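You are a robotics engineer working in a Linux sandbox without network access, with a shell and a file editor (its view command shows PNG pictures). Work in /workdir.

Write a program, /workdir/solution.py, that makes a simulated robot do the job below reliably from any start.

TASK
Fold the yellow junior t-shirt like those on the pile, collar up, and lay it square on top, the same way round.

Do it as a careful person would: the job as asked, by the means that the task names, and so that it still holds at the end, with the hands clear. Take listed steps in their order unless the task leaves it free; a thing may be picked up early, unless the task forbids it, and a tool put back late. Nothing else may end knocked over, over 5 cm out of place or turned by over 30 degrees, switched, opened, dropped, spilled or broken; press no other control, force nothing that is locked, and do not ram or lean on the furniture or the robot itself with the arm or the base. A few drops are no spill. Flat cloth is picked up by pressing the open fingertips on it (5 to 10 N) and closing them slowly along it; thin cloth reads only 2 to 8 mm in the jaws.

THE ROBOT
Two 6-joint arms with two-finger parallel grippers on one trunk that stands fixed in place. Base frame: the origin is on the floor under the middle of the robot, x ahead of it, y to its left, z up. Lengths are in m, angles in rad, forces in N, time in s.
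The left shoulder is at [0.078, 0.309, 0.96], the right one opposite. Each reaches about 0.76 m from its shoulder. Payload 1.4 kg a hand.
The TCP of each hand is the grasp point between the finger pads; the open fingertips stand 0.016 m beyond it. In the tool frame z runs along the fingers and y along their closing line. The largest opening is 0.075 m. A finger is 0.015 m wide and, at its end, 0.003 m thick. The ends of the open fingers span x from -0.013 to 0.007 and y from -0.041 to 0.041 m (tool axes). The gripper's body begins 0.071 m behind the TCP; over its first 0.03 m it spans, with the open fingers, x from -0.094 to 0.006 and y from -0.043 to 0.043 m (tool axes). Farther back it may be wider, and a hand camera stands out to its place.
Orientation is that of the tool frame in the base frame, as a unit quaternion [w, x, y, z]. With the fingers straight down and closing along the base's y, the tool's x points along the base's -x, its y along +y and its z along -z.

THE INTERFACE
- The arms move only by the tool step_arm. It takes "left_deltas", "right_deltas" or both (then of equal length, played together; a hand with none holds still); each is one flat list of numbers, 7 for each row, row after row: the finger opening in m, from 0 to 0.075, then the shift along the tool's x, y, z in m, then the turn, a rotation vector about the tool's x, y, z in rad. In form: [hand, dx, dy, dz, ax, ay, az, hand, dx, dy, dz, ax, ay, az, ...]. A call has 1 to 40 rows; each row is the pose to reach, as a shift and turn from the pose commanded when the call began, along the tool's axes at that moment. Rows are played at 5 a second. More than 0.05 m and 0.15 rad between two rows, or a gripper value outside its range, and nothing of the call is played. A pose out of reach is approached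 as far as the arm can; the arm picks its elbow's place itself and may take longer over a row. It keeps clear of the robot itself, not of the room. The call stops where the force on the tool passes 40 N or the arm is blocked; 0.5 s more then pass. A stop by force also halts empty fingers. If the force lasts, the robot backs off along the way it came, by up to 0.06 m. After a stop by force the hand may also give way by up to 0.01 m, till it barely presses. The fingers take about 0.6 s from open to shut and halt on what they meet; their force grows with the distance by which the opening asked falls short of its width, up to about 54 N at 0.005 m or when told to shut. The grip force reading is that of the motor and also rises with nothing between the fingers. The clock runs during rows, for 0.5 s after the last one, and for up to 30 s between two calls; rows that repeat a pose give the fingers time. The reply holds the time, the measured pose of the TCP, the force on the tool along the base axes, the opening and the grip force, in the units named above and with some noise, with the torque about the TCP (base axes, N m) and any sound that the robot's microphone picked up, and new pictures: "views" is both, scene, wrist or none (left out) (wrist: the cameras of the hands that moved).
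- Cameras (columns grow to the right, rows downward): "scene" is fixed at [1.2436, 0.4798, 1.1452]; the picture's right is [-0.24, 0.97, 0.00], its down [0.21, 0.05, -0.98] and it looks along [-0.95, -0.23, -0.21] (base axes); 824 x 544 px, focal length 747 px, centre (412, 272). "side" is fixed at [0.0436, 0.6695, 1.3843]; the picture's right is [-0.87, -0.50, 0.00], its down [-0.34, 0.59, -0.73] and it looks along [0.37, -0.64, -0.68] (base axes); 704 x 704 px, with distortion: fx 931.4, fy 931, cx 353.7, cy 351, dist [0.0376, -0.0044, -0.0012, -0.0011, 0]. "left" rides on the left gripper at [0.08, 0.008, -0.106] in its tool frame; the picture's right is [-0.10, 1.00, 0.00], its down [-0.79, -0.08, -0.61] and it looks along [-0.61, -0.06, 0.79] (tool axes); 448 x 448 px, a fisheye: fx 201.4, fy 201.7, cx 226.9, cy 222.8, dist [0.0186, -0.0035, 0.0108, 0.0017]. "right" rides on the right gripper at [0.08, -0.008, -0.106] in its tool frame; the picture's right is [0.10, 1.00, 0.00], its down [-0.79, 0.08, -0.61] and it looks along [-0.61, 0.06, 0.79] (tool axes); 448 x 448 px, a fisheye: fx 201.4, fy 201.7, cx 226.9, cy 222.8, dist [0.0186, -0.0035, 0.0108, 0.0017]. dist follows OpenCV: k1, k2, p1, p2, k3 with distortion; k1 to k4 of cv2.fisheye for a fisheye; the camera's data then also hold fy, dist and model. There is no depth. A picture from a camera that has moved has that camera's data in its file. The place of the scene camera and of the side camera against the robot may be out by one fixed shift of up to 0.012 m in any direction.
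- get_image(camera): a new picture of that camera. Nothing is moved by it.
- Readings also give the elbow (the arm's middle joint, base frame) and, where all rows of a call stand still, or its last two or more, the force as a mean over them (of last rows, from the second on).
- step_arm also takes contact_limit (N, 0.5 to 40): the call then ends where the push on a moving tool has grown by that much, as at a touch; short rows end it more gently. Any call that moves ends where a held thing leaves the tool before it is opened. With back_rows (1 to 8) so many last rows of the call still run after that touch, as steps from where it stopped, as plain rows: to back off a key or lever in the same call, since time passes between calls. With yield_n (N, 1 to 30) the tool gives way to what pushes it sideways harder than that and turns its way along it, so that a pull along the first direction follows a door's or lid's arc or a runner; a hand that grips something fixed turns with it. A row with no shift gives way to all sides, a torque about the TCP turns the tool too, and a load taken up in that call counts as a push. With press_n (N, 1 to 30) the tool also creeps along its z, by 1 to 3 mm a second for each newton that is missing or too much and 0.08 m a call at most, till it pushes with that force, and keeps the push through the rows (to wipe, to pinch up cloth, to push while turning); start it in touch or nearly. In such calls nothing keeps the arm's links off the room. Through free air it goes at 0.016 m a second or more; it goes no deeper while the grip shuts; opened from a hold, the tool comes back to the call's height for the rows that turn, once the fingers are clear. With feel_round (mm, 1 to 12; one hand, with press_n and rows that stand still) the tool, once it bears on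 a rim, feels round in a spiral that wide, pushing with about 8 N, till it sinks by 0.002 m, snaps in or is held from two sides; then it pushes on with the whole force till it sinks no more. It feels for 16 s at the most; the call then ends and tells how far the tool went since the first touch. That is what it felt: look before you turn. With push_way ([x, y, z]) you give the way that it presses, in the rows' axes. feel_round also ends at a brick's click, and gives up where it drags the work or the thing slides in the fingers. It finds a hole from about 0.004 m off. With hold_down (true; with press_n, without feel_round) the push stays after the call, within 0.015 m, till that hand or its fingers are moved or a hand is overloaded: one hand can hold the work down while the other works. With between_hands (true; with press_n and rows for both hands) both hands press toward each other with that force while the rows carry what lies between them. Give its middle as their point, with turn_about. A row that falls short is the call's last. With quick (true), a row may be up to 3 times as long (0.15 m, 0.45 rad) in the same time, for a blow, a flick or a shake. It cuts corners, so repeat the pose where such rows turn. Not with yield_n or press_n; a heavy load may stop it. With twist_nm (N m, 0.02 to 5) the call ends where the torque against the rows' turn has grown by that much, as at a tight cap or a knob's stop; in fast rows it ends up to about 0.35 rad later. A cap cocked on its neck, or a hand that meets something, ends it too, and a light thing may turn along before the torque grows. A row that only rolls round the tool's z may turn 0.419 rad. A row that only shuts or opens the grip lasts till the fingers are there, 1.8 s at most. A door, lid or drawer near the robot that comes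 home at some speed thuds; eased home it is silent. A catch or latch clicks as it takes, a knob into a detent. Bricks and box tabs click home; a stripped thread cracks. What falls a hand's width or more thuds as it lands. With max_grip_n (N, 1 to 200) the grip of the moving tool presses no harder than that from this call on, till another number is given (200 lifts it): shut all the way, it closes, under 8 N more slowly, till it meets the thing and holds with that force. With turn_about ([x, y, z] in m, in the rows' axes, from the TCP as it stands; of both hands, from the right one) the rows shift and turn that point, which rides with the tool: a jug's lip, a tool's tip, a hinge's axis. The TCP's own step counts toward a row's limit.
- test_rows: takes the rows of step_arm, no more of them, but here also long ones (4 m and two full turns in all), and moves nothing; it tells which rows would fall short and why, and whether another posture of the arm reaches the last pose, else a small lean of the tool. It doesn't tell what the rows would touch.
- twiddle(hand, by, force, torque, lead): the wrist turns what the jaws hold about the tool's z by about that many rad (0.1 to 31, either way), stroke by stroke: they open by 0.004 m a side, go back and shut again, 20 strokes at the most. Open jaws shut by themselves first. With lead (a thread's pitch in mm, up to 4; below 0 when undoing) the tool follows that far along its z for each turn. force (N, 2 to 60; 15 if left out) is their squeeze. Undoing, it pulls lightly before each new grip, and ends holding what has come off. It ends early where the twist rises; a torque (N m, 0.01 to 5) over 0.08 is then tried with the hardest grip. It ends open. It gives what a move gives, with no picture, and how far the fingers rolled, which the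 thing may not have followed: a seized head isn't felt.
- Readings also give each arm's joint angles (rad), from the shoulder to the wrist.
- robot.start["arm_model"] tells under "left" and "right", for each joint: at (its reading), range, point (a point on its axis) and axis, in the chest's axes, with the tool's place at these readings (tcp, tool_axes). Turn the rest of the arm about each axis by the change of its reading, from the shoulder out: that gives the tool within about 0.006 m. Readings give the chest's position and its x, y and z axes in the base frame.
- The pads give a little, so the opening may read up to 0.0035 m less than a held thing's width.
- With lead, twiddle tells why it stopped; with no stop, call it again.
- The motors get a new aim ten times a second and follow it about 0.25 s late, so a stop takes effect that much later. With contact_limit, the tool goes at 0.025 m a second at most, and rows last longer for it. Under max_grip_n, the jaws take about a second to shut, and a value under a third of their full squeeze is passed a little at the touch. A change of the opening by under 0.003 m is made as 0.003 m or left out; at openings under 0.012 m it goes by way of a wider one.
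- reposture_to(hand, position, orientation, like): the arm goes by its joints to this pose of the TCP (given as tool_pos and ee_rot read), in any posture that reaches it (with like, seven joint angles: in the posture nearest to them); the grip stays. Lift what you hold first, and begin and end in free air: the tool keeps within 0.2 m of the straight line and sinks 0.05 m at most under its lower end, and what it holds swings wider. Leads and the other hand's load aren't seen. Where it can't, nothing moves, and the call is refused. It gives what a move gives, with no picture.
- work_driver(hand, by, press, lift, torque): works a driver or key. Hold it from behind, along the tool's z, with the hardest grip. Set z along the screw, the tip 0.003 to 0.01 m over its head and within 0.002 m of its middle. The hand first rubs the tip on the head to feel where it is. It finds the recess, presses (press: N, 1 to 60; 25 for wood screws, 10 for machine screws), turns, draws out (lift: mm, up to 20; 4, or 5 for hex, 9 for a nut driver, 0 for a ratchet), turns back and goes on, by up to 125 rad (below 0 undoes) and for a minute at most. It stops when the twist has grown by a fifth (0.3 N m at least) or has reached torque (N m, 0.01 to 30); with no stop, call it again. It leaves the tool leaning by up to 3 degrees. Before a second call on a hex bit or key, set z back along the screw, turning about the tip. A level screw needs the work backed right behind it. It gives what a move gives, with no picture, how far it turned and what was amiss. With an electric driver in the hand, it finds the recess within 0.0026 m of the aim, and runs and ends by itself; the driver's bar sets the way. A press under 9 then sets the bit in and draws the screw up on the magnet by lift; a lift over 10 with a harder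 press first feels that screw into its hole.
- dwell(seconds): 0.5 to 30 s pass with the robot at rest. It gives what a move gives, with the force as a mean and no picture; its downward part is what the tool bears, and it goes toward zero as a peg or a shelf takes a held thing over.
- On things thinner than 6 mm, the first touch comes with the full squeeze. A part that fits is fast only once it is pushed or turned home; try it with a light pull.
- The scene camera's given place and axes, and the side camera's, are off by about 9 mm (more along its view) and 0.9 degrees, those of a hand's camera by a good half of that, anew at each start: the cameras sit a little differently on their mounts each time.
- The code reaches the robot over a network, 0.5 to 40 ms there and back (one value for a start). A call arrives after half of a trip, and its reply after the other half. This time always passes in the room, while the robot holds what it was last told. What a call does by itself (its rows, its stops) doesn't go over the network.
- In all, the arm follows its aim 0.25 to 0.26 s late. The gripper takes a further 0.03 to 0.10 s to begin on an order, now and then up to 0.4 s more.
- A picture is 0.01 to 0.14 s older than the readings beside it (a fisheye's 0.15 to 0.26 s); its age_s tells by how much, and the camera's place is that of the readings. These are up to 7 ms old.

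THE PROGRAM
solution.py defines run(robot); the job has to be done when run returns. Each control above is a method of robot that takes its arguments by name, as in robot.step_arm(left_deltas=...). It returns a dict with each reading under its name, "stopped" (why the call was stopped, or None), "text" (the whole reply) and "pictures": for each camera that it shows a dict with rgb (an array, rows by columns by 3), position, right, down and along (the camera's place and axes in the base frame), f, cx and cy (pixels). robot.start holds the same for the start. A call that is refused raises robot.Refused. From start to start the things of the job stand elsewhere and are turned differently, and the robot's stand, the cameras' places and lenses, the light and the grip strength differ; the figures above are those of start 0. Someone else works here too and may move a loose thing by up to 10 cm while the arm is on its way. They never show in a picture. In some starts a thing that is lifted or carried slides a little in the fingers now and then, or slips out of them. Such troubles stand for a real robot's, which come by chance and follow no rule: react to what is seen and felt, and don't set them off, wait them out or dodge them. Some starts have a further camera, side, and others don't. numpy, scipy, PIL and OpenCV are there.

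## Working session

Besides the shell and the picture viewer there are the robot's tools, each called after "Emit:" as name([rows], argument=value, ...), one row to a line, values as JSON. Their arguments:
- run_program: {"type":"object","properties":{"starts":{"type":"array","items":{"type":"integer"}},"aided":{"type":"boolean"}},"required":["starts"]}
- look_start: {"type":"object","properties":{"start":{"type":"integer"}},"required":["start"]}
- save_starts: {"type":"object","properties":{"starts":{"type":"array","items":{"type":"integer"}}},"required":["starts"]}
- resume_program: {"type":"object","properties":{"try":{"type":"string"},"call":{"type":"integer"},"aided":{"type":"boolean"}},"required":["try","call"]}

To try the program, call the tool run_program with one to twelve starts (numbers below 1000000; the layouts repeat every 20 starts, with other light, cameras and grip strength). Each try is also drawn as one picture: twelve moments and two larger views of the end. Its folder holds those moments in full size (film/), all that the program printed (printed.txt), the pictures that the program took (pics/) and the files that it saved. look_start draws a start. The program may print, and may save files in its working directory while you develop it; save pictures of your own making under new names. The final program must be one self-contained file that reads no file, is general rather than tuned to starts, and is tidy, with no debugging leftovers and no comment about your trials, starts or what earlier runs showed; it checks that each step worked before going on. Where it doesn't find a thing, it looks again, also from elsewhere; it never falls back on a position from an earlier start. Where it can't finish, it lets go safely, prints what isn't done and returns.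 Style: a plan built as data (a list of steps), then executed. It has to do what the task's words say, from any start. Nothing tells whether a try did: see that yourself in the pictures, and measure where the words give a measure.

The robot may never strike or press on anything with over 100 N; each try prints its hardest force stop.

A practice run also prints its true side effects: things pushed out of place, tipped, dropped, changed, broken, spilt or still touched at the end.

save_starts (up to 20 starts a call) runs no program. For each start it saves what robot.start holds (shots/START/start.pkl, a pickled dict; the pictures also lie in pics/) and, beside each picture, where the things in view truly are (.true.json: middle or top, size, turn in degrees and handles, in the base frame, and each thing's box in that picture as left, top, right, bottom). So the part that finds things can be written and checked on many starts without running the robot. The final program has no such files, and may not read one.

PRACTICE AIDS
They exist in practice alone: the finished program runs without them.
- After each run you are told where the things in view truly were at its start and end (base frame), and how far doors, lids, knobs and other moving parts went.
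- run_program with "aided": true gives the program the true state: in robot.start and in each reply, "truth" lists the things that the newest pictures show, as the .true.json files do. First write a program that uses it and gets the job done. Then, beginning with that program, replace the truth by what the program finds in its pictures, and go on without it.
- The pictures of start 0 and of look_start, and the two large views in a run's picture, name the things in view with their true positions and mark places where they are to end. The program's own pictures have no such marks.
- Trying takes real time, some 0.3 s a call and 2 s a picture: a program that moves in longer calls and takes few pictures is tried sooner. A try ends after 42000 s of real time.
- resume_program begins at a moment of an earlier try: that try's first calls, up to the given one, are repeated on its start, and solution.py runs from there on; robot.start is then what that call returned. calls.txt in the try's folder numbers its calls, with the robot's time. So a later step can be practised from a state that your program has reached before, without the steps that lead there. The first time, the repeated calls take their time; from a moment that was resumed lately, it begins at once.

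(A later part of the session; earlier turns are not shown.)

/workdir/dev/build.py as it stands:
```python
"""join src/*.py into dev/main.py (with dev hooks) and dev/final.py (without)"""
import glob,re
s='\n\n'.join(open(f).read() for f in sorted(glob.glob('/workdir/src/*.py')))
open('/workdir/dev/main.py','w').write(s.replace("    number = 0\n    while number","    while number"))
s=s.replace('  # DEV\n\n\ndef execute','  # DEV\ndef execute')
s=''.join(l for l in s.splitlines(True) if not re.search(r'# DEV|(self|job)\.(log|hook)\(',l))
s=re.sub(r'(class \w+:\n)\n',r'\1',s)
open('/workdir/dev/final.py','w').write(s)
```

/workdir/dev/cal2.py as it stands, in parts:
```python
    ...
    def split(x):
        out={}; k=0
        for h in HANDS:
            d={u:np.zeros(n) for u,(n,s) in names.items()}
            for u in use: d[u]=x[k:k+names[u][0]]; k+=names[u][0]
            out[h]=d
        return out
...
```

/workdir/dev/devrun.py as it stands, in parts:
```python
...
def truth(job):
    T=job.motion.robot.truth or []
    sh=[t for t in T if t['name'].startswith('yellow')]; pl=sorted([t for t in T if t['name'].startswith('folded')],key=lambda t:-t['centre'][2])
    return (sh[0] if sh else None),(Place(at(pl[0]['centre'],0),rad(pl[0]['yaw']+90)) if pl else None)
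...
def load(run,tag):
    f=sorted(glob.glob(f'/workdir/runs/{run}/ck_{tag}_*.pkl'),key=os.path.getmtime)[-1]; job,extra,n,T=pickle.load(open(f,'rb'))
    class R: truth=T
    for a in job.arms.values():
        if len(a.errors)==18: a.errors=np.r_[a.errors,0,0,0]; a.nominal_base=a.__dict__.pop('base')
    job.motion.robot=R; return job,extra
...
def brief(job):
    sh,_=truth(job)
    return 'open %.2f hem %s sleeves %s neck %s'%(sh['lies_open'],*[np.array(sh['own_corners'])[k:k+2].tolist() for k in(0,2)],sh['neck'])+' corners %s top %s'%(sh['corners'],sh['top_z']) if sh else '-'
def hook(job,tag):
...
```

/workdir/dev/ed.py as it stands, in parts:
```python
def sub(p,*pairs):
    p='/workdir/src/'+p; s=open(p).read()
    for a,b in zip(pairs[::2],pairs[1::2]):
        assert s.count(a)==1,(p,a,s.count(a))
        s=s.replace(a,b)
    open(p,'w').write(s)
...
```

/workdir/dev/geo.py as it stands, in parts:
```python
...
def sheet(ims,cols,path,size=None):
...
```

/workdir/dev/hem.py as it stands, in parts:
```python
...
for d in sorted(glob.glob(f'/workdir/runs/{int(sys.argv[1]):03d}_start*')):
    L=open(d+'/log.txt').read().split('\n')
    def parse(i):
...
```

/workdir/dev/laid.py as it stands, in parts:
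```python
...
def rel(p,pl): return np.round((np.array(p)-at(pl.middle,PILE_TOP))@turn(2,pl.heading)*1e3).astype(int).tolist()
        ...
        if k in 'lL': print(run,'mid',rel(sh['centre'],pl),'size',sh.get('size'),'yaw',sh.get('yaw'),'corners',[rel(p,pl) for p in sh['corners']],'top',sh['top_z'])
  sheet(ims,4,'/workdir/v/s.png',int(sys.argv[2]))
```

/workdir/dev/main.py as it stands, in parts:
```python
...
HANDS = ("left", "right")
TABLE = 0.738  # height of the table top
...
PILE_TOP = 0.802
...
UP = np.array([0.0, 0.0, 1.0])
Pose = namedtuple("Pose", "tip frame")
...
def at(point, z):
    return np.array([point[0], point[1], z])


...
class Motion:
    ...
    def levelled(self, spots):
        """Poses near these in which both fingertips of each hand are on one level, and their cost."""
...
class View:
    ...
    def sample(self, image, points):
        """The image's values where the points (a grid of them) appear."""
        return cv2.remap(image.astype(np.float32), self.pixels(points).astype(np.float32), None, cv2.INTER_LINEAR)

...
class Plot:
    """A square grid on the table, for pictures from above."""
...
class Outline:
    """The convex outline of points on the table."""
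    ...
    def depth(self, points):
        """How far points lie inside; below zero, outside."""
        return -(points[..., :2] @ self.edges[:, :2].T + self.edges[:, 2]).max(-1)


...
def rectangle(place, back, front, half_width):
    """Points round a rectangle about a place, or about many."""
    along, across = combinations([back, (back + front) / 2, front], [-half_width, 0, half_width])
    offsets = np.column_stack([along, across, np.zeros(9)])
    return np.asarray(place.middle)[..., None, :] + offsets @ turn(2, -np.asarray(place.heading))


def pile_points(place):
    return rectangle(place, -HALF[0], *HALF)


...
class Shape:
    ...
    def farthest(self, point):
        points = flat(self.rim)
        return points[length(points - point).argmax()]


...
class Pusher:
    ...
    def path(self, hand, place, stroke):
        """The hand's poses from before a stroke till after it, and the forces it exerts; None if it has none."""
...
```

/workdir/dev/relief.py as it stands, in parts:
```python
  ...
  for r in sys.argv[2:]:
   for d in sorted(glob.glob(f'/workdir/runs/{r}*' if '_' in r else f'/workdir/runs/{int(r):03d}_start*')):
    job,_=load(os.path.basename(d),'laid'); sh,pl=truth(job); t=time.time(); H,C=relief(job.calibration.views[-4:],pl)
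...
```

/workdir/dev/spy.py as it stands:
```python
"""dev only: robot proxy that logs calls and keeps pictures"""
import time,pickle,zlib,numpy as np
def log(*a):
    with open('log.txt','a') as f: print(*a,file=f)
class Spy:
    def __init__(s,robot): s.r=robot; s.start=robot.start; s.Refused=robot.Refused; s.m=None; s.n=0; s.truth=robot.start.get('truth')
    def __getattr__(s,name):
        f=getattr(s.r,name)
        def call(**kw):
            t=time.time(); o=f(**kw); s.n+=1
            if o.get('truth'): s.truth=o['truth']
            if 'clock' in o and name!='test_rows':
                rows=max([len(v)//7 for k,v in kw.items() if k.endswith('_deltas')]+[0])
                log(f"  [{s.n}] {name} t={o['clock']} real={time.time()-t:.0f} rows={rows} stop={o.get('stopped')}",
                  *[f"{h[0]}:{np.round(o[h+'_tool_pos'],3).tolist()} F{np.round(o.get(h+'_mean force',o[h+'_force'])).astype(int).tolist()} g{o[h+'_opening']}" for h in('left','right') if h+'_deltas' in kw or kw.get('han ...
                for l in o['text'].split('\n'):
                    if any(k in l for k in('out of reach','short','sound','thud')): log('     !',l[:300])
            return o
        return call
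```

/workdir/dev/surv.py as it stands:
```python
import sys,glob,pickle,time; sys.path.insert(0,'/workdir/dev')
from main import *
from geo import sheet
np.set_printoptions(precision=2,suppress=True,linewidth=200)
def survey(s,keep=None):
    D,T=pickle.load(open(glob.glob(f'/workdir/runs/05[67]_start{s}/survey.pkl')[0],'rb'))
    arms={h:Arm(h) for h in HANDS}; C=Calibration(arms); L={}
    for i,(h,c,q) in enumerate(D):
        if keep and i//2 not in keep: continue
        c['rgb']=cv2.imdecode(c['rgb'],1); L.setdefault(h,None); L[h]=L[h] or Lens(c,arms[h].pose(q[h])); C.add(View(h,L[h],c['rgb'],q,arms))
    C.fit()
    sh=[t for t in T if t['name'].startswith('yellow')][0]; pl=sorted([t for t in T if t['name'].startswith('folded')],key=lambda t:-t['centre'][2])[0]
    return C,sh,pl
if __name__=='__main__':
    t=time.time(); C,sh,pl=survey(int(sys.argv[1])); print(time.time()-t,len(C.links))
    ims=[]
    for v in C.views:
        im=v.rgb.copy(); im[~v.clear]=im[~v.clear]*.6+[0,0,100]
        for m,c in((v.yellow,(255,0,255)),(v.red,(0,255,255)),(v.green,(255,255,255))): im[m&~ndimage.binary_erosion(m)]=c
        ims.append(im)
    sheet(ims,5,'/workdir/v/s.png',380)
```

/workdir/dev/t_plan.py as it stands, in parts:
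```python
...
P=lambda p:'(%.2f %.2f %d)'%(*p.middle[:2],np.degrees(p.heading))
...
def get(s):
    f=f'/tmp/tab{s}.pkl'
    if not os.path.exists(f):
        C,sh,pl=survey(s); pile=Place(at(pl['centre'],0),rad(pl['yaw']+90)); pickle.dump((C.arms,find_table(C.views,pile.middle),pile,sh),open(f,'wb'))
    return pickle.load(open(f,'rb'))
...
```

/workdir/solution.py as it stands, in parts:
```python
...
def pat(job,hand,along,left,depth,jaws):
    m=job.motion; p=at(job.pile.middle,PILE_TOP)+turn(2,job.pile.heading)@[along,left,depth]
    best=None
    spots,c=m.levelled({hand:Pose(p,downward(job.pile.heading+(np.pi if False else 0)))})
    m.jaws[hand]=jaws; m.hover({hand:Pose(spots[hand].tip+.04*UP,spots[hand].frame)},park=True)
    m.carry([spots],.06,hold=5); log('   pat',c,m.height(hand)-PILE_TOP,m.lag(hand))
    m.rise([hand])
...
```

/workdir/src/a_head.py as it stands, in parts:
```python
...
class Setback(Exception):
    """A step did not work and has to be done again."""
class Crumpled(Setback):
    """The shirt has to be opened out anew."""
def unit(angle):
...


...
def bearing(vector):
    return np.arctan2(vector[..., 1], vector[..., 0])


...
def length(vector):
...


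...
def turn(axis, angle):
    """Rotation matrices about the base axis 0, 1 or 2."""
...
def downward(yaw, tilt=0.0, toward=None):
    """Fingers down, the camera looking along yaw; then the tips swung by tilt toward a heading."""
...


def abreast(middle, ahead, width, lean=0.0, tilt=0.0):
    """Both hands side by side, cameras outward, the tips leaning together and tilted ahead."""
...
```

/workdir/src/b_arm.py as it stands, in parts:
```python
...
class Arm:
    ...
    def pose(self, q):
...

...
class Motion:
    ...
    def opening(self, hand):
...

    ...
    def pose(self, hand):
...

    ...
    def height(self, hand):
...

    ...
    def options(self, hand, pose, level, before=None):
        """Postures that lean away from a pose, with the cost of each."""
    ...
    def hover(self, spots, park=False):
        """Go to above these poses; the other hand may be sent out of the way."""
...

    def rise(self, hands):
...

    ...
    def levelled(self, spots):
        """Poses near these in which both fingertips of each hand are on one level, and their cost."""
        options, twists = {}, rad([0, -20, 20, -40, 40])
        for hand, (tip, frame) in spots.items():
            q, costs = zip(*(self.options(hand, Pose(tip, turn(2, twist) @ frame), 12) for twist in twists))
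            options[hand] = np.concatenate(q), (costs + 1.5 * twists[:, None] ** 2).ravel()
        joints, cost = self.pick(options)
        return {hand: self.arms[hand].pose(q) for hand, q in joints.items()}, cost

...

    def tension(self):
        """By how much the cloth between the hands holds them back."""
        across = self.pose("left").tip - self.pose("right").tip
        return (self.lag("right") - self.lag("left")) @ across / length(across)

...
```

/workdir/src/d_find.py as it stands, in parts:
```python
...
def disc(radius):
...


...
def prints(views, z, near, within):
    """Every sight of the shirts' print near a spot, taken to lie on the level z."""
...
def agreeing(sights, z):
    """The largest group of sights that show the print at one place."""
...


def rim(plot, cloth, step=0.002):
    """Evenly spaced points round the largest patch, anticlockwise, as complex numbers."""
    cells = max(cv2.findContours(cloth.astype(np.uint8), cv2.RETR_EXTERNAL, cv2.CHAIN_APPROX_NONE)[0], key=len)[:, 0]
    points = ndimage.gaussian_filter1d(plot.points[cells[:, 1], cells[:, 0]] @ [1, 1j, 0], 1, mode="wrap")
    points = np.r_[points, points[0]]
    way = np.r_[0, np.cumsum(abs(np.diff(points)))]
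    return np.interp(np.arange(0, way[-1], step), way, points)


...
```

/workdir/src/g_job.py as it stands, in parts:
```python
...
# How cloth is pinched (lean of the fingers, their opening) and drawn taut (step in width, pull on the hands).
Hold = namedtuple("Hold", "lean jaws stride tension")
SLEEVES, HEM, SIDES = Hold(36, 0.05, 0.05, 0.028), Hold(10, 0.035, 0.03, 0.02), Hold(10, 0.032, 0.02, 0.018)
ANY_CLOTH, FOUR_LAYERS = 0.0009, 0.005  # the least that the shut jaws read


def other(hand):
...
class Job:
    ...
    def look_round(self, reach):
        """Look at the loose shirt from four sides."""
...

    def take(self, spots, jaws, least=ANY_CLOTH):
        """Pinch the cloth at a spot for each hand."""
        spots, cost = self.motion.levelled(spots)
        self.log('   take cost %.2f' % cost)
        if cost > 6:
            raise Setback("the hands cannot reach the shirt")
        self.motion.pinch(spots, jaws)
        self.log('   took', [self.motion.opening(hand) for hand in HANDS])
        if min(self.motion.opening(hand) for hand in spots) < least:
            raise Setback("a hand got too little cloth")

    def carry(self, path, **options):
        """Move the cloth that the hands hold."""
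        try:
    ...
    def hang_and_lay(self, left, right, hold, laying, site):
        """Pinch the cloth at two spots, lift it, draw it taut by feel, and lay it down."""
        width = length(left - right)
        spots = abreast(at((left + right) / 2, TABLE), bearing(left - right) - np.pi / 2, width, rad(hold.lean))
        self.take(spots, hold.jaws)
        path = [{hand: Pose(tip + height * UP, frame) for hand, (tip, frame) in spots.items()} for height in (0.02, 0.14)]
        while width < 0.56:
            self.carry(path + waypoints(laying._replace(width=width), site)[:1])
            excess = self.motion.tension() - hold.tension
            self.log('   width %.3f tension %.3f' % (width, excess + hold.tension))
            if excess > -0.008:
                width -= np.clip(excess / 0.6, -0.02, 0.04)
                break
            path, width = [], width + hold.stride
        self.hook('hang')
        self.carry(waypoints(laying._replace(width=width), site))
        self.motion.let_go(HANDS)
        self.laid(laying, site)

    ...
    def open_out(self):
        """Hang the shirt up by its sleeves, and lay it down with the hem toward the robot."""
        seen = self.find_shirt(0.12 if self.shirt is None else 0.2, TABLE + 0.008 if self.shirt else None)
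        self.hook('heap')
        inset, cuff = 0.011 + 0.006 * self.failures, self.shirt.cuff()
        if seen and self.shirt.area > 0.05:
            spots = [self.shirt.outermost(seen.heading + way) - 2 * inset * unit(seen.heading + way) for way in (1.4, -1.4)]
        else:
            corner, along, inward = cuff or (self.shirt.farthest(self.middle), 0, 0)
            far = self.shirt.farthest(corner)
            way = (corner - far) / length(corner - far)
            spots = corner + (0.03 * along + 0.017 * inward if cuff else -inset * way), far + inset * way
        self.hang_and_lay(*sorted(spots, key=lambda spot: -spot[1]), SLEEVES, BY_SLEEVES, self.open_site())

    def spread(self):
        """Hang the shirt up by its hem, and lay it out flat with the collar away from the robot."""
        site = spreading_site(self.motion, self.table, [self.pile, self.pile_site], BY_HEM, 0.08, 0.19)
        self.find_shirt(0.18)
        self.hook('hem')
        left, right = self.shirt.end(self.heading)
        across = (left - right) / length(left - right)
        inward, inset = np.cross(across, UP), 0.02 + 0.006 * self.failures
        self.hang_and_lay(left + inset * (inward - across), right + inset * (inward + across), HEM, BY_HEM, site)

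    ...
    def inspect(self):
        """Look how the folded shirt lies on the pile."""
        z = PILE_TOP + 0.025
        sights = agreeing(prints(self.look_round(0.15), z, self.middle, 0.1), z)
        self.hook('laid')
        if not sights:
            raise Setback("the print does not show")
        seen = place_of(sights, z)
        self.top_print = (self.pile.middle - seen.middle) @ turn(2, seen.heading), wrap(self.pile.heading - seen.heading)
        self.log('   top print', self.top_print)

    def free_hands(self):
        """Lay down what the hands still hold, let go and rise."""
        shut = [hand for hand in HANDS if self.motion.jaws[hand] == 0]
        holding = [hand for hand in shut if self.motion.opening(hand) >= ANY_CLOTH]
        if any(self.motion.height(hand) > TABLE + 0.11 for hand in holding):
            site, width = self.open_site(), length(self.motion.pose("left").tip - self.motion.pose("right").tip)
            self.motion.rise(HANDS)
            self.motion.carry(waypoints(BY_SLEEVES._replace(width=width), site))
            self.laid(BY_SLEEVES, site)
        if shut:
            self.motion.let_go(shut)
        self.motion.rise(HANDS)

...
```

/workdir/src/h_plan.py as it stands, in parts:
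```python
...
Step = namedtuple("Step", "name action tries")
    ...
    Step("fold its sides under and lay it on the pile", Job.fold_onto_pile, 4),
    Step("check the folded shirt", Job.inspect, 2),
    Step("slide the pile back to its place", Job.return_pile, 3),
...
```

```bash
cd /workdir/dev; cat > t_pinch.py <<'E'
from devrun import *
import re
for d in sorted(glob.glob('/workdir/runs/07[15]_start*')+glob.glob('/workdir/runs/08[01]_start*')):
    f=sorted(glob.glob(d+'/ck_heap_*.pkl'),key=os.path.getmtime)[0]; job,_,n,T=pickle.load(open(f,'rb'))
    sh=[t for t in T if t['name'].startswith('yellow')][0]; oc=np.array(sh['own_corners']); 
    # frame: sleeve 0 origin, x toward sleeve 1
    o=at(oc[2],0); h=bearing(oc[3]-oc[2]); R=turn(2,h); loc=lambda p:np.round((at(p,0)-o)@R*1e3)[:2].astype(int).tolist()
    cuff=job.shirt.cuff(); corner,along,inward=cuff; far=job.shirt.farthest(corner); way=(corner-far)/length(corner-far)
    a,b=corner+.03*along+.017*inward,far+.011*way
    L=open(d+'/log.txt').read(); took=eval(re.search(r'took (\[.*?\])',L)[1]); cost=re.search(r'take cost (\S+)',L)[1]
    if a[1]<b[1]: took=took[::-1]
    print(d[14:].replace('_start','/'),'head %4d'%np.degrees(h),'cuff',loc(a),'far',loc(b),'hem',loc(oc[0]),loc(oc[1]),'s1',loc(oc[3]),'took',took,cost)
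E
python3 t_pinch.py | awk '{$1=$1};1' | sed 's/, /,/g; s/0\.00//g'
```

```text
071/101 head 88 cuff [179,24] far [-8,4] hem [96,55] [65,19] s1 [183,0] took [37,34] 
071/102 head 109 cuff [180,24] far [-6,6] hem [96,54] [65,19] s1 [183,0] took [37,37] 
071/105 head 102 cuff [179,23] far [-8,16] hem [96,54] [66,18] s1 [184,0] took [39,37] 
071/108 head 97 cuff [185,23] far [-4,5] hem [96,54] [65,19] s1 [184,0] took [34,4] 0.21
071/109 head 130 cuff [181,26] far [-6,3] hem [96,55] [65,18] s1 [184,0] took [37,34] 0.01
071/111 head 115 cuff [180,24] far [-4,15] hem [96,53] [66,18] s1 [183,0] took [36,36] 0.02
071/112 head 114 cuff [180,26] far [-8,22] hem [96,54] [65,18] s1 [183,0] took [37,35] 0.05
071/113 head 88 cuff [181,24] far [10,55] hem [96,55] [65,19] s1 [183,0] took [36,36] 
071/115 head 116 cuff [180,26] far [-9,23] hem [96,54] [66,19] s1 [184,0] took [35,35] 0.03
071/117 head 98 cuff [180,25] far [-7,4] hem [96,54] [65,18] s1 [183,0] took [38,4] 
075/121 head 88 cuff [180,24] far [-10,2] hem [96,55] [65,19] s1 [183,0] took [34,34] 
075/122 head 109 cuff [181,24] far [-7,17] hem [96,54] [65,19] s1 [183,0] took [36,34] 
075/123 head 117 cuff [183,24] far [-11,7] hem [96,55] [66,19] s1 [184,0] took [35,59] 1.43
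075/127 head 132 cuff [180,25] far [-3,19] hem [96,54] [66,19] s1 [183,0] took [42,27] 1.52
075/130 head 100 cuff [181,27] far [-9,10] hem [96,54] [66,19] s1 [183,0] took [36,4] 
075/131 head 115 cuff [178,23] far [-2,4] hem [96,53] [66,18] s1 [183,0] took [36,42] 0.08
075/134 head 114 cuff [183,26] far [-8,8] hem [97,54] [65,18] s1 [184,0] took [35,49] 0.43
075/136 head 120 cuff [181,22] far [-6,4] hem [95,54] [65,19] s1 [183,0] took [36,37] 0.01
075/138 head 140 cuff [187,25] far [-2,10] hem [96,55] [65,18] s1 [183,0] took [4,46] 0.32
075/139 head 86 cuff [184,22] far [-7,3] hem [96,54] [66,18] s1 [183,0] took [4,36] 
080/141 head 88 cuff [179,23] far [-7,4] hem [96,55] [65,19] s1 [183,0] took [34,36] 
080/142 head 109 cuff [181,22] far [-4,18] hem [96,54] [65,19] s1 [183,0] took [35,38] 
080/143 head 117 cuff [178,23] far [-12,4] hem [96,55] [66,19] s1 [184,0] took [37,3] 1.68
080/145 head 102 cuff [180,23] far [-10,5] hem [96,54] [66,18] s1 [184,0] took [41,36] 
080/147 head 132 cuff [182,26] far [-4,15] hem [96,54] [66,19] s1 [183,0] took [35,23] 1.94
080/148 head 97 cuff [184,24] far [-6,7] hem [96,54] [65,19] s1 [184,0] took [34,37] 0.21
080/149 head 130 cuff [181,25] far [-5,7] hem [96,55] [65,18] s1 [184,0] took [36,36] 0.01
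080/151 head 115 cuff [182,23] far [-3,15] hem [96,53] [66,18] s1 [183,0] took [36,4] 0.02
080/152 head 114 cuff [179,26] far [-8,19] hem [96,54] [65,18] s1 [183,0] took [37,37] 0.05
080/154 head 114 cuff [178,26] far [-6,5] hem [97,54] [65,18] s1 [184,0] took [38,46] 0.42
081/161 head 88 cuff [180,24] far [-11,2] hem [96,55] [65,19] s1 [183,0] took [34,36] 
081/162 head 109 cuff [181,24] far [-7,18] hem [96,54] [65,19] s1 [183,0] took [35,35] 
081/163 head 117 cuff [177,23] far [-9,2] hem [96,55] [66,19] s1 [184,0] took [39,62] 1.70
081/165 head 102 cuff [178,25] far [-6,8] hem [96,54] [66,18] s1 [184,0] took [42,38] 
081/167 head 132 cuff [182,27] far [-5,4] hem [96,54] [66,19] s1 [183,0] took [36,34] 2.48
081/169 head 130 cuff [183,27] far [-5,10] hem [96,55] [65,18] s1 [184,0] took [35,37] 0.01
081/170 head 100 cuff [176,28] far [-8,10] hem [96,54] [66,19] s1 [183,0] took [33,37] 
081/171 head 115 cuff [181,23] far [-5,15] hem [96,53] [66,18] s1 [183,0] took [36,42] 0.02
081/172 head 114 cuff [180,26] far [-12,5] hem [96,54] [65,18] s1 [183,0] took [35,38] 0.05
081/174 head 114 cuff [183,26] far [-6,7] hem [97,54] [65,18] s1 [184,0] took [42,35] 0.47
081/176 head 120 cuff [183,22] far [-9,3] hem [95,54] [65,19] s1 [183,0] took [36,4] 0.01
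081/179 head 86 cuff [186,26] far [-4,2] hem [96,54] [66,18] s1 [183,0] took [37,43] 
```

```bash
cd /workdir/dev; cat > t_pinch2.py <<'E'
from devrun import *
import re
for d in ['075_start123','080_start143','081_start163','075_start127','080_start147','081_start167','075_start134','081_start161']:
    d='/workdir/runs/'+d
    f=sorted(glob.glob(d+'/ck_heap_*.pkl'),key=os.path.getmtime)[0]; job,_,n,T=pickle.load(open(f,'rb'))
    sh=[t for t in T if t['name'].startswith('yellow')][0]; oc=np.array(sh['own_corners']); 
    o=at(oc[2],0); h=bearing(oc[3]-oc[2]); R=turn(2,h); loc=lambda p:np.round((at(p,0)-o)@R*1e3)[:2].astype(int).tolist()
    cuff=job.shirt.cuff(); corner,along,inward=cuff; far=job.shirt.farthest(corner); way=(corner-far)/length(corner-far)
    a,b=corner+.03*along+.017*inward,far+.011*way
    left,right=sorted((a,b),key=lambda s:-s[1])
    spots = abreast(at((left + right) / 2, TABLE), bearing(left - right) - np.pi / 2, length(left-right), rad(36))
    s,c=job.motion.levelled(spots)
    print(d[14:],'cost %.2f'%c,'left',left[:2],'right',right[:2])
    for k in HANDS: print('   ',k,'z',s[k].frame[:,2]@R,'y',s[k].frame[:,1]@R)
    L=open(d+'/log.txt').read().split('\n'); i=[j for j,l in enumerate(L) if 'took' in l][0]
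    print('\n'.join(l[:200] for l in L[i-3:i]))
E
python3 t_pinch2.py
```

```text
075_start123 cost 1.43 left [ 0.542 -0.08 ] right [ 0.647 -0.244]
    left z [-0.585 -0.052 -0.809] y [ 0.088 -0.996  0.   ]
    right z [-0.093 -0.242 -0.966] y [-0.102  0.967 -0.233]
  [14] step_arm t=59.1 real=42 rows=4 stop=None l:[0.539, -0.079, 0.768] F[-5, 4, 2] g0.0504 r:[0.648, -0.247, 0.759] F[6, 2, 2] g0.0504
  [15] step_arm t=59.8 real=25 rows=1 stop=None l:[0.544, -0.083, 0.768] F[0, 2, 2] g0.0504
  [16] step_arm t=63.4 real=170 rows=8 stop=None l:[0.539, -0.086, 0.764] F[0, 1, 8] g0.0035 r:[0.644, -0.248, 0.751] F[-1, 0, 9] g0.0059
080_start143 cost 1.68 left [ 0.545 -0.083] right [ 0.65  -0.244]
    left z [-0.585 -0.056 -0.809] y [ 0.096 -0.995 -0.   ]
    right z [ 0.403 -0.535 -0.742] y [ 0.552  0.789 -0.269]
  [13] step_arm t=58.2 real=11 rows=7 stop=None l:[0.538, -0.077, 0.789] F[-6, 4, 0] g0.0496 r:[0.645, -0.251, 0.784] F[-1, 1, 2] g0.0505
  [14] step_arm t=59.6 real=20 rows=4 stop=None l:[0.545, -0.082, 0.767] F[-6, 5, 3] g0.0496 r:[0.643, -0.249, 0.755] F[-1, -1, 4] g0.0506
  [15] step_arm t=62.9 real=71 rows=8 stop=None l:[0.541, -0.086, 0.764] F[-4, 2, 9] g0.0037 r:[0.626, -0.249, 0.748] F[-1, -1, 12] g0.003
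081_start163 cost 1.70 left [ 0.546 -0.085] right [ 0.651 -0.239]
    left z [-0.584 -0.068 -0.809] y [ 0.115 -0.993 -0.   ]
    right z [-0.235 -0.222 -0.946] y [-0.131  0.972 -0.196]
  [13] step_arm t=56.9 real=12 rows=7 stop=None l:[0.537, -0.084, 0.793] F[-1, 1, 1] g0.0494 r:[0.646, -0.242, 0.785] F[-10, -3, 0] g0.0504
  [14] step_arm t=58.2 real=24 rows=4 stop=None l:[0.543, -0.088, 0.767] F[-2, 1, 3] g0.0494 r:[0.652, -0.242, 0.76] F[-2, 0, 3] g0.0504
  [15] step_arm t=61.8 real=108 rows=8 stop=None l:[0.541, -0.089, 0.764] F[-4, 2, 9] g0.0039 r:[0.648, -0.243, 0.752] F[1, 0, 9] g0.0062
075_start127 cost 1.52 left [0.493 0.091] right [ 0.62  -0.041]
    left z [-0.587 -0.02  -0.809] y [ 0.034 -0.999 -0.   ]
    right z [ 0.501 -0.586 -0.636] y [ 0.622  0.756 -0.207]
  [13] step_arm t=54.6 real=22 rows=7 stop=None l:[0.493, 0.092, 0.796] F[0, -1, 2] g0.0503 r:[0.623, -0.053, 0.783] F[1, 1, 1] g0.0503
  [14] step_arm t=55.7 real=31 rows=3 stop=None l:[0.496, 0.089, 0.768] F[-1, 1, 4] g0.0503 r:[0.631, -0.052, 0.767] F[-9, -2, 3] g0.0503
  [15] step_arm t=59.2 real=119 rows=8 stop=None l:[0.491, 0.085, 0.766] F[0, -1, 9] g0.0042 r:[0.625, -0.055, 0.757] F[-6, -1, 9] g0.0027
080_start147 cost 1.94 left [0.491 0.091] right [ 0.624 -0.039]
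    left z [-0.587 -0.035 -0.809] y [ 0.059 -0.998  0.   ]
    right z [ 0.409 -0.557 -0.723] y [ 0.586  0.768 -0.26 ]
  [13] step_arm t=55.3 real=10 rows=7 stop=None l:[0.49, 0.091, 0.794] F[0, 0, 1] g0.0496 r:[0.628, -0.049, 0.788] F[-2, 0, 2] g0.0496
  [14] step_arm t=56.4 real=13 rows=3 stop=None l:[0.492, 0.089, 0.768] F[0, 0, 5] g0.0496 r:[0.63, -0.05, 0.767] F[-9, -2, 6] g0.0496
  [15] step_arm t=60.0 real=92 rows=8 stop=None l:[0.489, 0.087, 0.766] F[1, 0, 8] g0.0035 r:[0.611, -0.052, 0.757] F[0, -1, 14] g0.0023
081_start167 cost 2.48 left [0.49  0.091] right [ 0.632 -0.032]
    left z [-0.583 -0.072 -0.809] y [ 0.122 -0.992 -0.   ]
    right z [ 0.305 -0.555 -0.774] y [ 0.501  0.785 -0.365]
  [13] step_arm t=57.0 real=8 rows=7 stop=None l:[0.49, 0.093, 0.797] F[0, 0, 1] g0.0504 r:[0.635, -0.042, 0.79] F[-7, -3, 2] g0.0502
  [14] step_arm t=58.1 real=14 rows=3 stop=None l:[0.492, 0.089, 0.769] F[0, 1, 5] g0.0504 r:[0.641, -0.04, 0.772] F[3, 2, 3] g0.0499
  [15] step_arm t=61.8 real=69 rows=8 stop=None l:[0.488, 0.086, 0.766] F[1, 0, 8] g0.0036 r:[0.636, -0.042, 0.759] F[-6, -1, 9] g0.0034
075_start134 cost 0.43 left [ 0.242 -0.124] right [ 0.336 -0.292]
    left z [-0.134  0.064 -0.989] y [ 0.112 -0.991 -0.079]
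    right z [ 0.498 -0.162 -0.852] y [0.349 0.937 0.025]
  [14] step_arm t=58.5 real=42 rows=4 stop=None l:[0.238, -0.129, 0.767] F[0, -1, 6] g0.0497 r:[0.345, -0.29, 0.768] F[0, 1, 7] g0.0493
  [15] step_arm t=59.2 real=29 rows=1 stop=None l:[0.238, -0.129, 0.767] F[-1, 2, 7] g0.0497
  [16] step_arm t=62.8 real=165 rows=8 stop=None l:[0.242, -0.126, 0.765] F[0, -1, 10] g0.0035 r:[0.339, -0.295, 0.758] F[1, 0, 5] g0.0049
081_start161 cost 0.00 left [ 0.384 -0.099] right [ 0.401 -0.291]
    left z [-0.584 -0.068 -0.809] y [ 0.115 -0.993 -0.   ]
    right z [ 0.584  0.068 -0.809] y [-0.115  0.993  0.   ]
  [14] step_arm t=63.5 real=15 rows=3 stop=None l:[0.383, -0.079, 0.76] F[0, 1, 1] g0.0504 r:[0.412, -0.302, 0.761] F[-2, 2, 7] g0.0504
  [15] step_arm t=64.3 real=14 rows=1 stop=None l:[0.385, -0.082, 0.757] F[1, -1, 2] g0.0504
  [16] step_arm t=67.8 real=70 rows=8 stop=None l:[0.383, -0.082, 0.754] F[1, -1, 9] g0.0034 r:[0.407, -0.305, 0.757] F[1, 2, 10] g0.0036
```

```bash
cd /workdir/dev; cat > t_rel.py <<'E'
from devrun import *
from geo import sheet
from laid import rel
def relief(views, plot, levels=PILE_TOP+np.arange(-0.016, 0.07, 0.002)):
    shades = [np.log(view.rgb[..., :2].mean(-1) + 8) for view in views]
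    scores = []
    for z in levels:
        patterns = []
        for view, shade in zip(views, shades):
            pattern = view.sample(shade, plot.points + z * UP)
            pattern -= ndimage.gaussian_filter(pattern, 2)
            patterns.append(view.sample(view.yellow, plot.points + z * UP) * pattern / np.sqrt(ndimage.gaussian_filter(pattern ** 2, 2) + 1e-5))
        scores.append(np.sum(patterns, 0) ** 2 - np.sum(np.square(patterns), 0))
    scores = ndimage.gaussian_filter(np.array(scores), (0.8, 2.5, 2.5)) / 12
    return np.where(scores.max(0) > 0.12, levels[scores.argmax(0)], levels[0])
ims=[]
for r in sys.argv[2:]:
  for d in sorted(glob.glob(f'/workdir/runs/{r}*' if '_' in r else f'/workdir/runs/{int(r):03d}_start*')):
    job,_=load(os.path.basename(d),'laid'); sh,pl=truth(job); t=time.time(); plot=Plot(job.pile.middle,.17,.002)
    H=relief(job.calibration.views[-4:],plot)-PILE_TOP
    inside=Outline(pile_points(job.pile)).depth(plot.points)>-.01
    Hs=np.where(inside,ndimage.median_filter(H,7),0); pk=[]; G=Hs.copy()
    while G.max()>.031 and len(pk)<6:
        i=np.unravel_index(ndimage.gaussian_filter(G,1.5).argmax(),G.shape); p=plot.points[i]; pk.append(rel(at(p,PILE_TOP+G[i]),pl)); G[length(plot.points-p)<.045]=0
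    print(d[14:],'top %d'%((sh['top_z']-PILE_TOP)*1e3),'median %d'%(1e3*np.median(H[inside])),pk,'%.1f'%(time.time()-t))
    a=np.arange(.15,-.15-1e-6,-.002); g=np.stack(np.meshgrid(a,a,[0.],indexing='ij'),-1)[:,:,0]@turn(2,pl.heading).T+at(pl.middle,0)
    ij=(g-plot.points[0,0])/.002; Hh=ndimage.map_coordinates(ndimage.median_filter(H,7),[ij[...,0],ij[...,1]],order=0,cval=-.016)
    im=cv2.applyColorMap(np.clip((Hh+.016)/.076*255,0,255).astype('u1'),cv2.COLORMAP_TURBO)[...,::-1].copy()
    im=cv2.resize(im,(400,400),interpolation=cv2.INTER_NEAREST); cv2.rectangle(im,(74,47),(326,353),(255,255,255),1)
    for p in pk: cv2.circle(im,(int(200-p[1]*4/3),int(200-p[0]*4/3)),8,(0,0,0),2)
    cv2.putText(im,d[14:].replace('_start','/')+' top %d'%((sh['top_z']-PILE_TOP)*1e3),(5,18),0,.6,(255,255,255),2); ims.append(im)
sheet(ims,5,'/workdir/v/s.png',int(sys.argv[1]))
E
rm -f ../v/s.png; python3 t_rel.py 240 81 080_start147 080_start154 082
```

```text
081_start161 top 52 median 18 [[27, 48, 58], [-89, -36, 48], [-20, 87, 50], [-64, 37, 48], [-39, -48, 40], [-83, 89, 28]] 1.5
081_start162 top 47 median 24 [[-93, -49, 48], [-93, 3, 36], [-41, -42, 34], [-86, 85, 34], [9, -16, 30], [47, -52, 28]] 1.0
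081_start163 top 50 median 16 [[-54, 73, 66], [20, 23, 60], [-3, -30, 62], [16, 75, 50], [-103, 84, 46], [-56, -62, 42]] 1.1
081_start165 top 45 median 22 [[-89, 74, 48], [-20, -30, 56], [-98, -68, 40], [-46, -82, 34], [-96, 24, 34]] 1.1
081_start167 top 45 median 24 [[-92, 91, 46], [-98, -40, 42], [-95, 16, 38], [-36, 79, 32], [-44, -42, 30]] 1.1
081_start169 top 52 median 22 [[-95, 76, 50]] 1.1
081_start170 top 48 median 22 [[-91, 80, 50], [-80, -58, 44], [-91, -5, 40], [-3, 79, 34], [83, 18, 48], [13, -13, 30]] 1.1
081_start171 top 29 median 22 [[6, 48, 52], [65, 14, 40], [-74, -41, 32], [1, -30, 38], [-103, 77, 30], [58, -51, 30]] 1.1
081_start172 top 53 median 26 [[4, -48, 54], [-67, 3, 50], [3, 31, 58], [-93, 72, 40], [-55, -51, 38], [58, -54, 36]] 1.1
081_start174 top 43 median 22 [[-78, -52, 44], [-86, 80, 38], [-93, -2, 38], [7, -31, 32]] 1.1
081_start176 top 44 median 24 [[-84, -55, 44], [42, 27, 58], [-89, 88, 38], [-86, -1, 36], [-7, 55, 34], [41, -35, 32]] 1.2
081_start179 top 45 median 20 [[12, 41, 54], [-65, -62, 44], [-93, 81, 44], [-91, -16, 38], [72, -56, 38], [72, -4, 38]] 1.0
080_start147 top 49 median 26 [[-58, -46, 48], [-49, 87, 46], [-8, -65, 44], [8, 88, 42], [49, 56, 38], [26, -25, 36]] 1.1
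080_start154 top 41 median 24 [[10, 42, 68], [-18, -35, 46], [-43, 73, 52], [-94, 70, 38], [36, -11, 36], [-47, 9, 36]] 1.1
082_start170 top 29 median 22 [[-2, 75, 32], [-84, 78, 32]] 1.0
```

View /workdir/v/s.png

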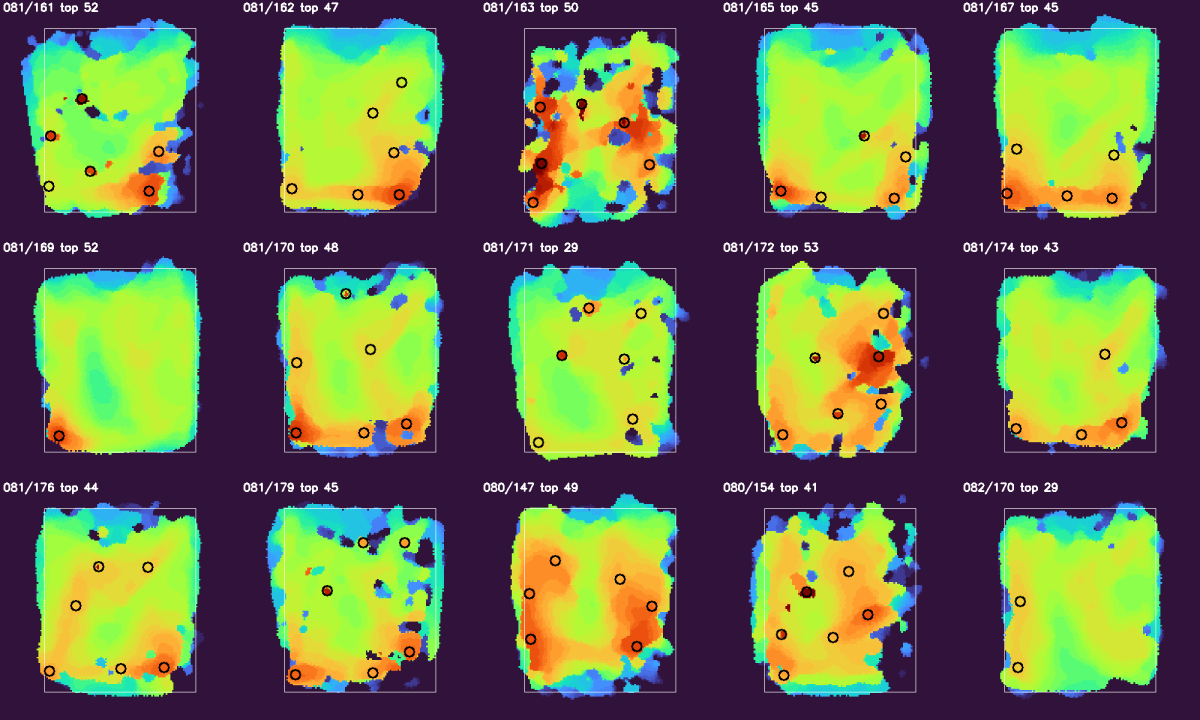

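```bash
cd /workdir/dev; cat > /tmp/e1.py <<'E'
import sys; sys.path.insert(0,'/workdir/dev')
from ed import *
sub('d_find.py','''def rim(plot, cloth''','''def relief(views, plot):
    """The height of the cloth on the pile: for each cell, the level on which the views' shading agrees best."""
    levels = PILE_TOP + np.arange(-0.016, 0.07, 0.002)
    shades = [np.log(view.rgb[..., :2].mean(-1) + 8) for view in views]
    scores = []
    for z in levels:
        points, patterns = plot.points + z * UP, []
        for view, shade in zip(views, shades):
            pattern = view.sample(shade, points)
            pattern -= ndimage.gaussian_filter(pattern, 2)
            patterns.append(view.sample(view.yellow, points) * pattern / np.sqrt(ndimage.gaussian_filter(pattern ** 2, 2) + 1e-5))
        scores.append(np.sum(patterns, 0) ** 2 - np.sum(np.square(patterns), 0))
    scores = ndimage.gaussian_filter(np.array(scores), (0.8, 2.5, 2.5))
    heights = np.where(scores.max(0) > 1.4, levels[scores.argmax(0)], levels[0])
    return ndimage.grey_opening(ndimage.median_filter(heights, 7), footprint=disc(4))


def bulges(views, pile):
    """The spots where the shirt on the pile stands up, the highest first."""
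    plot = Plot(pile.middle, 0.17, 0.002)
    excess = np.maximum(0, relief(views, plot) - PILE_TOP - 0.031)
    excess = ndimage.gaussian_filter(excess, 2) * (excess > 0) * (Outline(pile_points(pile)).depth(plot.points) > 0.012)
    spots = []
    while excess.any():
        spots.append(plot.points[np.unravel_index(excess.argmax(), excess.shape)])
        excess[length(plot.points - spots[-1]) < 0.045] = 0
    return spots


def rim(plot, cloth''')
sub('b_arm.py','''            options[hand] = np.concatenate(q), (costs + 1.5 * twists[:, None] ** 2).ravel()
''','''            q, costs = np.concatenate(q), (costs + 1.5 * twists[:, None] ** 2).ravel()
            overhang = self.arms[hand].pose(q).frame[..., 2] @ frame[:, 0]  # the fingers' wide backs would catch cloth
            options[hand] = q, costs + 5 * np.maximum(0, overhang - 0.35)
''','''    def tension(self):''','''    def pat(self, point):
        """Press lightly on a point, with the hand that reaches it best."""
        spots, _ = min((self.levelled({hand: Pose(point, downward(bearing(point - arm.base)))})
                        for hand, arm in self.arms.items()), key=lambda choice: choice[1])
        self.jaws.update(dict.fromkeys(spots, 0.03))
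        self.hover(spots, park=True)
        self.carry([spots], 0.06, hold=5)
        self.log('    pat', [(h, self.height(h) - PILE_TOP) for h in spots])  # DEV
        self.rise(spots)

    def tension(self):''')
sub('g_job.py','''        """Look how the folded shirt lies on the pile."""
        z = PILE_TOP + 0.025
        sights = agreeing(prints(self.look_round(0.15), z, self.middle, 0.1), z)
''','''        """Look how the folded shirt lies on the pile; gives the spots where it stands up."""
        z, views = PILE_TOP + 0.025, self.look_round(0.15)
        sights = agreeing(prints(views, z, self.middle, 0.1), z)
''','''        self.log('   top print', self.top_print)
''','''        self.log('   top print', self.top_print)
        return bulges(views, self.pile)

    def pat_down(self):
        """Pat the folded shirt till it lies even."""
        for _ in range(2):
            spots = self.inspect()
            self.log('   bulges', [np.round((spot - self.pile.middle) @ turn(2, self.pile.heading) * 1000)[:2] for spot in spots])
            if not spots:
                return
            for spot in spots[:5]:
                self.motion.pat(at(spot, PILE_TOP + 0.005))
        self.inspect()
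''',
'''Hold = namedtuple("Hold", "lean jaws stride tension")
SLEEVES, HEM, SIDES = Hold(36, 0.05, 0.05, 0.028), Hold(10, 0.035, 0.03, 0.02), Hold(10, 0.032, 0.02, 0.018)
''','''Hold = namedtuple("Hold", "lean jaws stride tension")
SLEEVES, HEM, SIDES = Hold(36, 0.05, 0.05, 0.028), Hold(10, 0.035, 0.03, 0.02), Hold(10, 0.032, 0.02, 0.018)
''',
'''            raise Setback("a hand got too little cloth")
''','''            raise Setback("a hand got too little cloth")
        if max(self.motion.opening(hand) for hand in spots) > most:
            raise Setback("a hand got too much cloth")
''','''jaws, least=ANY_CLOTH):''','''jaws, least=ANY_CLOTH, most=np.inf):''',
'''        self.take(spots, hold.jaws)
''','''        self.take(spots, hold.jaws, most=ONE_EDGE + 0.001 * self.failures)
''','''ANY_CLOTH, FOUR_LAYERS = 0.0009, 0.005  # the least that the shut jaws read
''','''ANY_CLOTH, FOUR_LAYERS = 0.0009, 0.005  # the least that the shut jaws read
ONE_EDGE = 0.0055  # and the most
''','''inset, cuff = 0.011 + 0.006 * self.failures, self.shirt.cuff()''','''inset, cuff = (0.011, 0.005, 0.017, 0.023)[self.failures], self.shirt.cuff()''',
'''        across = (left - right) / length(left - right)
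''','''        if length(left - right) < 0.2:
            raise Crumpled("the hem does not lie open")
        across = (left - right) / length(left - right)
''')
sub('h_plan.py','''Step("check the folded shirt", Job.inspect, 2)''','''Step("pat the folded shirt even", Job.pat_down, 2)''')
E
python3 /tmp/e1.py; python3 build.py; python3 t_pinch2.py | grep -v step_arm | head -24; for d in ../runs/07[15]_start* ../runs/08[01]_start*; do grep -h -m1 -A8 "CK hem" $d/log.txt | grep -m1 -o "width [0-9.]*"; grep -h "took" $d/log.txt | sed -n 3p | tr -d '\n'; done | tr '\n' ' ' | sed 's/took//g; s/  */ /g; s/0\.00//g'; cat t_plan.py
```

```text
075_start123 cost 1.67 left [ 0.542 -0.08 ] right [ 0.647 -0.244]
    left z [-0.585 -0.052 -0.809] y [ 0.088 -0.996  0.   ]
    right z [ 0.402 -0.539 -0.74 ] y [ 0.559  0.785 -0.268]
080_start143 cost 1.68 left [ 0.545 -0.083] right [ 0.65  -0.244]
    left z [-0.585 -0.056 -0.809] y [ 0.096 -0.995 -0.   ]
    right z [ 0.403 -0.535 -0.742] y [ 0.552  0.789 -0.269]
081_start163 cost 1.90 left [ 0.546 -0.085] right [ 0.651 -0.239]
    left z [-0.584 -0.068 -0.809] y [ 0.115 -0.993 -0.   ]
    right z [ 0.301 -0.495 -0.815] y [ 0.515  0.804 -0.297]
075_start127 cost 1.52 left [0.493 0.091] right [ 0.62  -0.041]
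    left z [-0.587 -0.02  -0.809] y [ 0.034 -0.999 -0.   ]
    right z [ 0.501 -0.586 -0.636] y [ 0.622  0.756 -0.207]
080_start147 cost 1.94 left [0.491 0.091] right [ 0.624 -0.039]
    left z [-0.587 -0.035 -0.809] y [ 0.059 -0.998  0.   ]
    right z [ 0.409 -0.557 -0.723] y [ 0.586  0.768 -0.26 ]
081_start167 cost 2.48 left [0.49  0.091] right [ 0.632 -0.032]
    left z [-0.583 -0.072 -0.809] y [ 0.122 -0.992 -0.   ]
    right z [ 0.305 -0.555 -0.774] y [ 0.501  0.785 -0.365]
075_start134 cost 0.82 left [ 0.242 -0.124] right [ 0.336 -0.292]
    left z [-0.388  0.264 -0.883] y [-0.235 -0.955 -0.183]
    right z [ 0.498 -0.162 -0.852] y [0.349 0.937 0.025]
081_start161 cost 0.00 left [ 0.384 -0.099] right [ 0.401 -0.291]
    left z [-0.584 -0.068 -0.809] y [ 0.115 -0.993 -0.   ]
    right z [ 0.584  0.068 -0.809] y [-0.115  0.993  0.   ]
 [32, 3] [32, 32] [34, 35]width 0.257 [32, 28] [3, 33] [34, 36]width 0.256 [32, 35] [32, 3] [33, 32] [34, 34] [29, 23] [28, 28] [35, 4]width 0.260 [22, 22]width 0.258 [37, 34] [21, 26] [28, 24] [28, 25]width 0.242 [35, 32] [29, 29] [32, 26] [24, 27] [25, 23] [27, 21]width 0.250 [23, 2] [34, 31]width 0.259 [2, 2] [22, 36]width 0.253 [3, 25] [23, 27] [29, 24] [3, 2]width 0.101 [34, 21] [38, 24] [31, 21] [35, 29] [33, 3]width 0.258 [34, 25]width 0.256 [32, 22] [29, 29] [34, 27] [26, 25]from surv import *
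class M(Motion):
    def __init__(s,arms): s.arms=arms; s.aim={h:arms[h].parked for h in HANDS}
P=lambda p:'(%.2f %.2f %d)'%(*p.middle[:2],np.degrees(p.heading))
import os
def get(s):
    f=f'/tmp/tab{s}.pkl'
    if not os.path.exists(f):
        C,sh,pl=survey(s); pile=Place(at(pl['centre'],0),rad(pl['yaw']+90)); pickle.dump((C.arms,find_table(C.views,pile.middle),pile,sh),open(f,'wb'))
    return pickle.load(open(f,'rb'))
def sim(pu,p):
    L=[]
    for k in range(14):
        r=pu.next_stroke(p)
        if r is None: break
        h,st,_=r; L.append('%s%d:%.2f'%(h[0],st.face,st.distance)); p=pushed(p,st)
    d,an=misplacement(p,pu.goal); return f'{" ".join(L)} left {d:.3f} {np.degrees(an):.0f}',p
if __name__=='__main__':
  for s in map(int,sys.argv[1:]):
    arms,T,pile,sh=get(s); m=M(arms)
    t=time.time(); pu=Pusher(arms,T,pile,Pusher.LADEN); t0=time.time()-t; t=time.time(); A,B,c=folding_sites(m,T,pu); t=time.time()-t
    S1=spreading_site(m,T,[pile],BY_SLEEVES,-.02,.02); S2=spreading_site(m,T,[pile,B],BY_HEM,.08,.19)
    print(f'{s} pile {P(pile)} S1 {P(S1)} S2 {P(S2)} A {P(A)} B {P(B)} cost {c:.2f} {t0:.0f}+{t:.0f}s')
    o,p=sim(Pusher(arms,T,B,Pusher.BARE),pile); print('    out',o,'| back',sim(pu,p)[0],flush=True)
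```

```bash
cd /workdir/dev; cat > t_far.py <<'E'
from t_plan import *
from geo import sheet
ims=[]
for s in (0,4,6,18):
    arms,T,pile,sh=get(s); im=np.full((600,600,3),255,'u1'); px=lambda p:(int(300-p[1]*450),int(560-p[0]*450))
    y,x=np.meshgrid((300-np.arange(600))/450,(560-np.arange(600))/450); im[T.depth(np.stack([x,y],-1))>0]=(225,215,200)
    for h in HANDS:
        for r in (.2,.55,.65,.74): cv2.circle(im,px(arms[h].base),int(r*450),(160,160,255),1)
    cv2.rectangle(im,px((.165,.47)),px((0,-.47)),(90,90,90),-1)
    cv2.polylines(im,[np.array([px(p) for p in pile_points(pile)[[0,2,8,6]]])],True,(200,0,0),2); cv2.line(im,px(pile.middle),px(pile.middle+.11*unit(pile.heading)),(200,0,0),2)
    cv2.polylines(im,[np.array([px(p) for p in sh['corners']])],True,(0,150,0),2)
    for p,c in zip(sh['own_corners'][2:],((0,0,0),(0,0,255))): cv2.circle(im,px(p),4,c,-1)
    cv2.putText(im,str(s)+' '+P(pile),(5,20),0,.6,(0,0,0),2); ims.append(im)
    print(s,P(pile),'heap',sh['centre'],sh['own_corners'][2:],'table',T.edges.round(3).tolist())
sheet(ims,2,'/workdir/v/s.png',520)
E
rm -f ../v/s.png; python3 t_far.py; python3 t_plan.py 18 4 6 0
```

```text
0 (0.54 0.17 55) heap [0.365, 0.343, 0.77] [[0.456, 0.342, 0.741], [0.277, 0.381, 0.741]] table [[-0.685, 0.729, -0.619], [0.729, 0.685, -1.075], [-0.729, -0.685, 0.322], [0.685, -0.729, -0.678]]
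4 (0.69 -0.09 50) heap [0.45, 0.074, 0.77] [[0.532, 0.033, 0.741], [0.387, 0.146, 0.741]] table [[-0.716, -0.698, 0.209], [0.698, -0.716, -0.901], [-0.698, 0.716, -0.366], [0.716, 0.698, -0.972]]
6 (0.69 0.01 31) heap [0.441, 0.092, 0.77] [[0.513, 0.035, 0.741], [0.395, 0.176, 0.741]] table [[-0.731, -0.683, 0.221], [0.683, -0.731, -0.9], [-0.683, 0.731, -0.369], [0.731, 0.683, -0.964]]
18 (0.64 -0.13 71) heap [0.371, 0.094, 0.77] [[0.452, 0.052, 0.741], [0.31, 0.168, 0.741]] table [[-0.684, 0.73, -0.425], [0.73, 0.684, -0.923], [-0.73, -0.684, 0.18], [0.684, -0.73, -0.865]]
18 pile (0.64 -0.13 71) S1 (0.34 0.24 0) S2 (0.28 0.24 0) A (0.44 0.18 35) B (0.58 -0.20 80) cost 1.11 3+2s
    out l2:0.04 r0:0.10 r0:0.05 l2:0.08 l2:0.10 left 0.006 1 | back r3:0.03 r0:0.07 left 0.008 2
4 pile (0.69 -0.09 50) S1 (0.34 0.20 -14) S2 (0.28 0.32 -14) A (0.54 -0.06 55) B (0.52 0.28 80) cost 2.54 2+2s
    out  left 0.407 30 | back  left 0.000 0
6 pile (0.69 0.01 31) S1 (0.34 0.32 -14) S2 (0.31 -0.20 29) A (0.51 -0.06 45) B (0.46 0.32 70) cost 2.46 3+2s
    out  left 0.386 39 | back  left 0.000 0
0 pile (0.54 0.17 55) S1 (0.34 0.32 0) S2 (0.34 -0.20 45) A (0.54 0.02 45) B (0.43 0.36 80) cost 4.53 3+1s
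    out l2:0.08 r0:0.10 r0:0.10 l0:0.10 left 0.003 2 | back l2:0.07 l3:0.05 l3:0.10 l3:0.03 left 0.003 0
```

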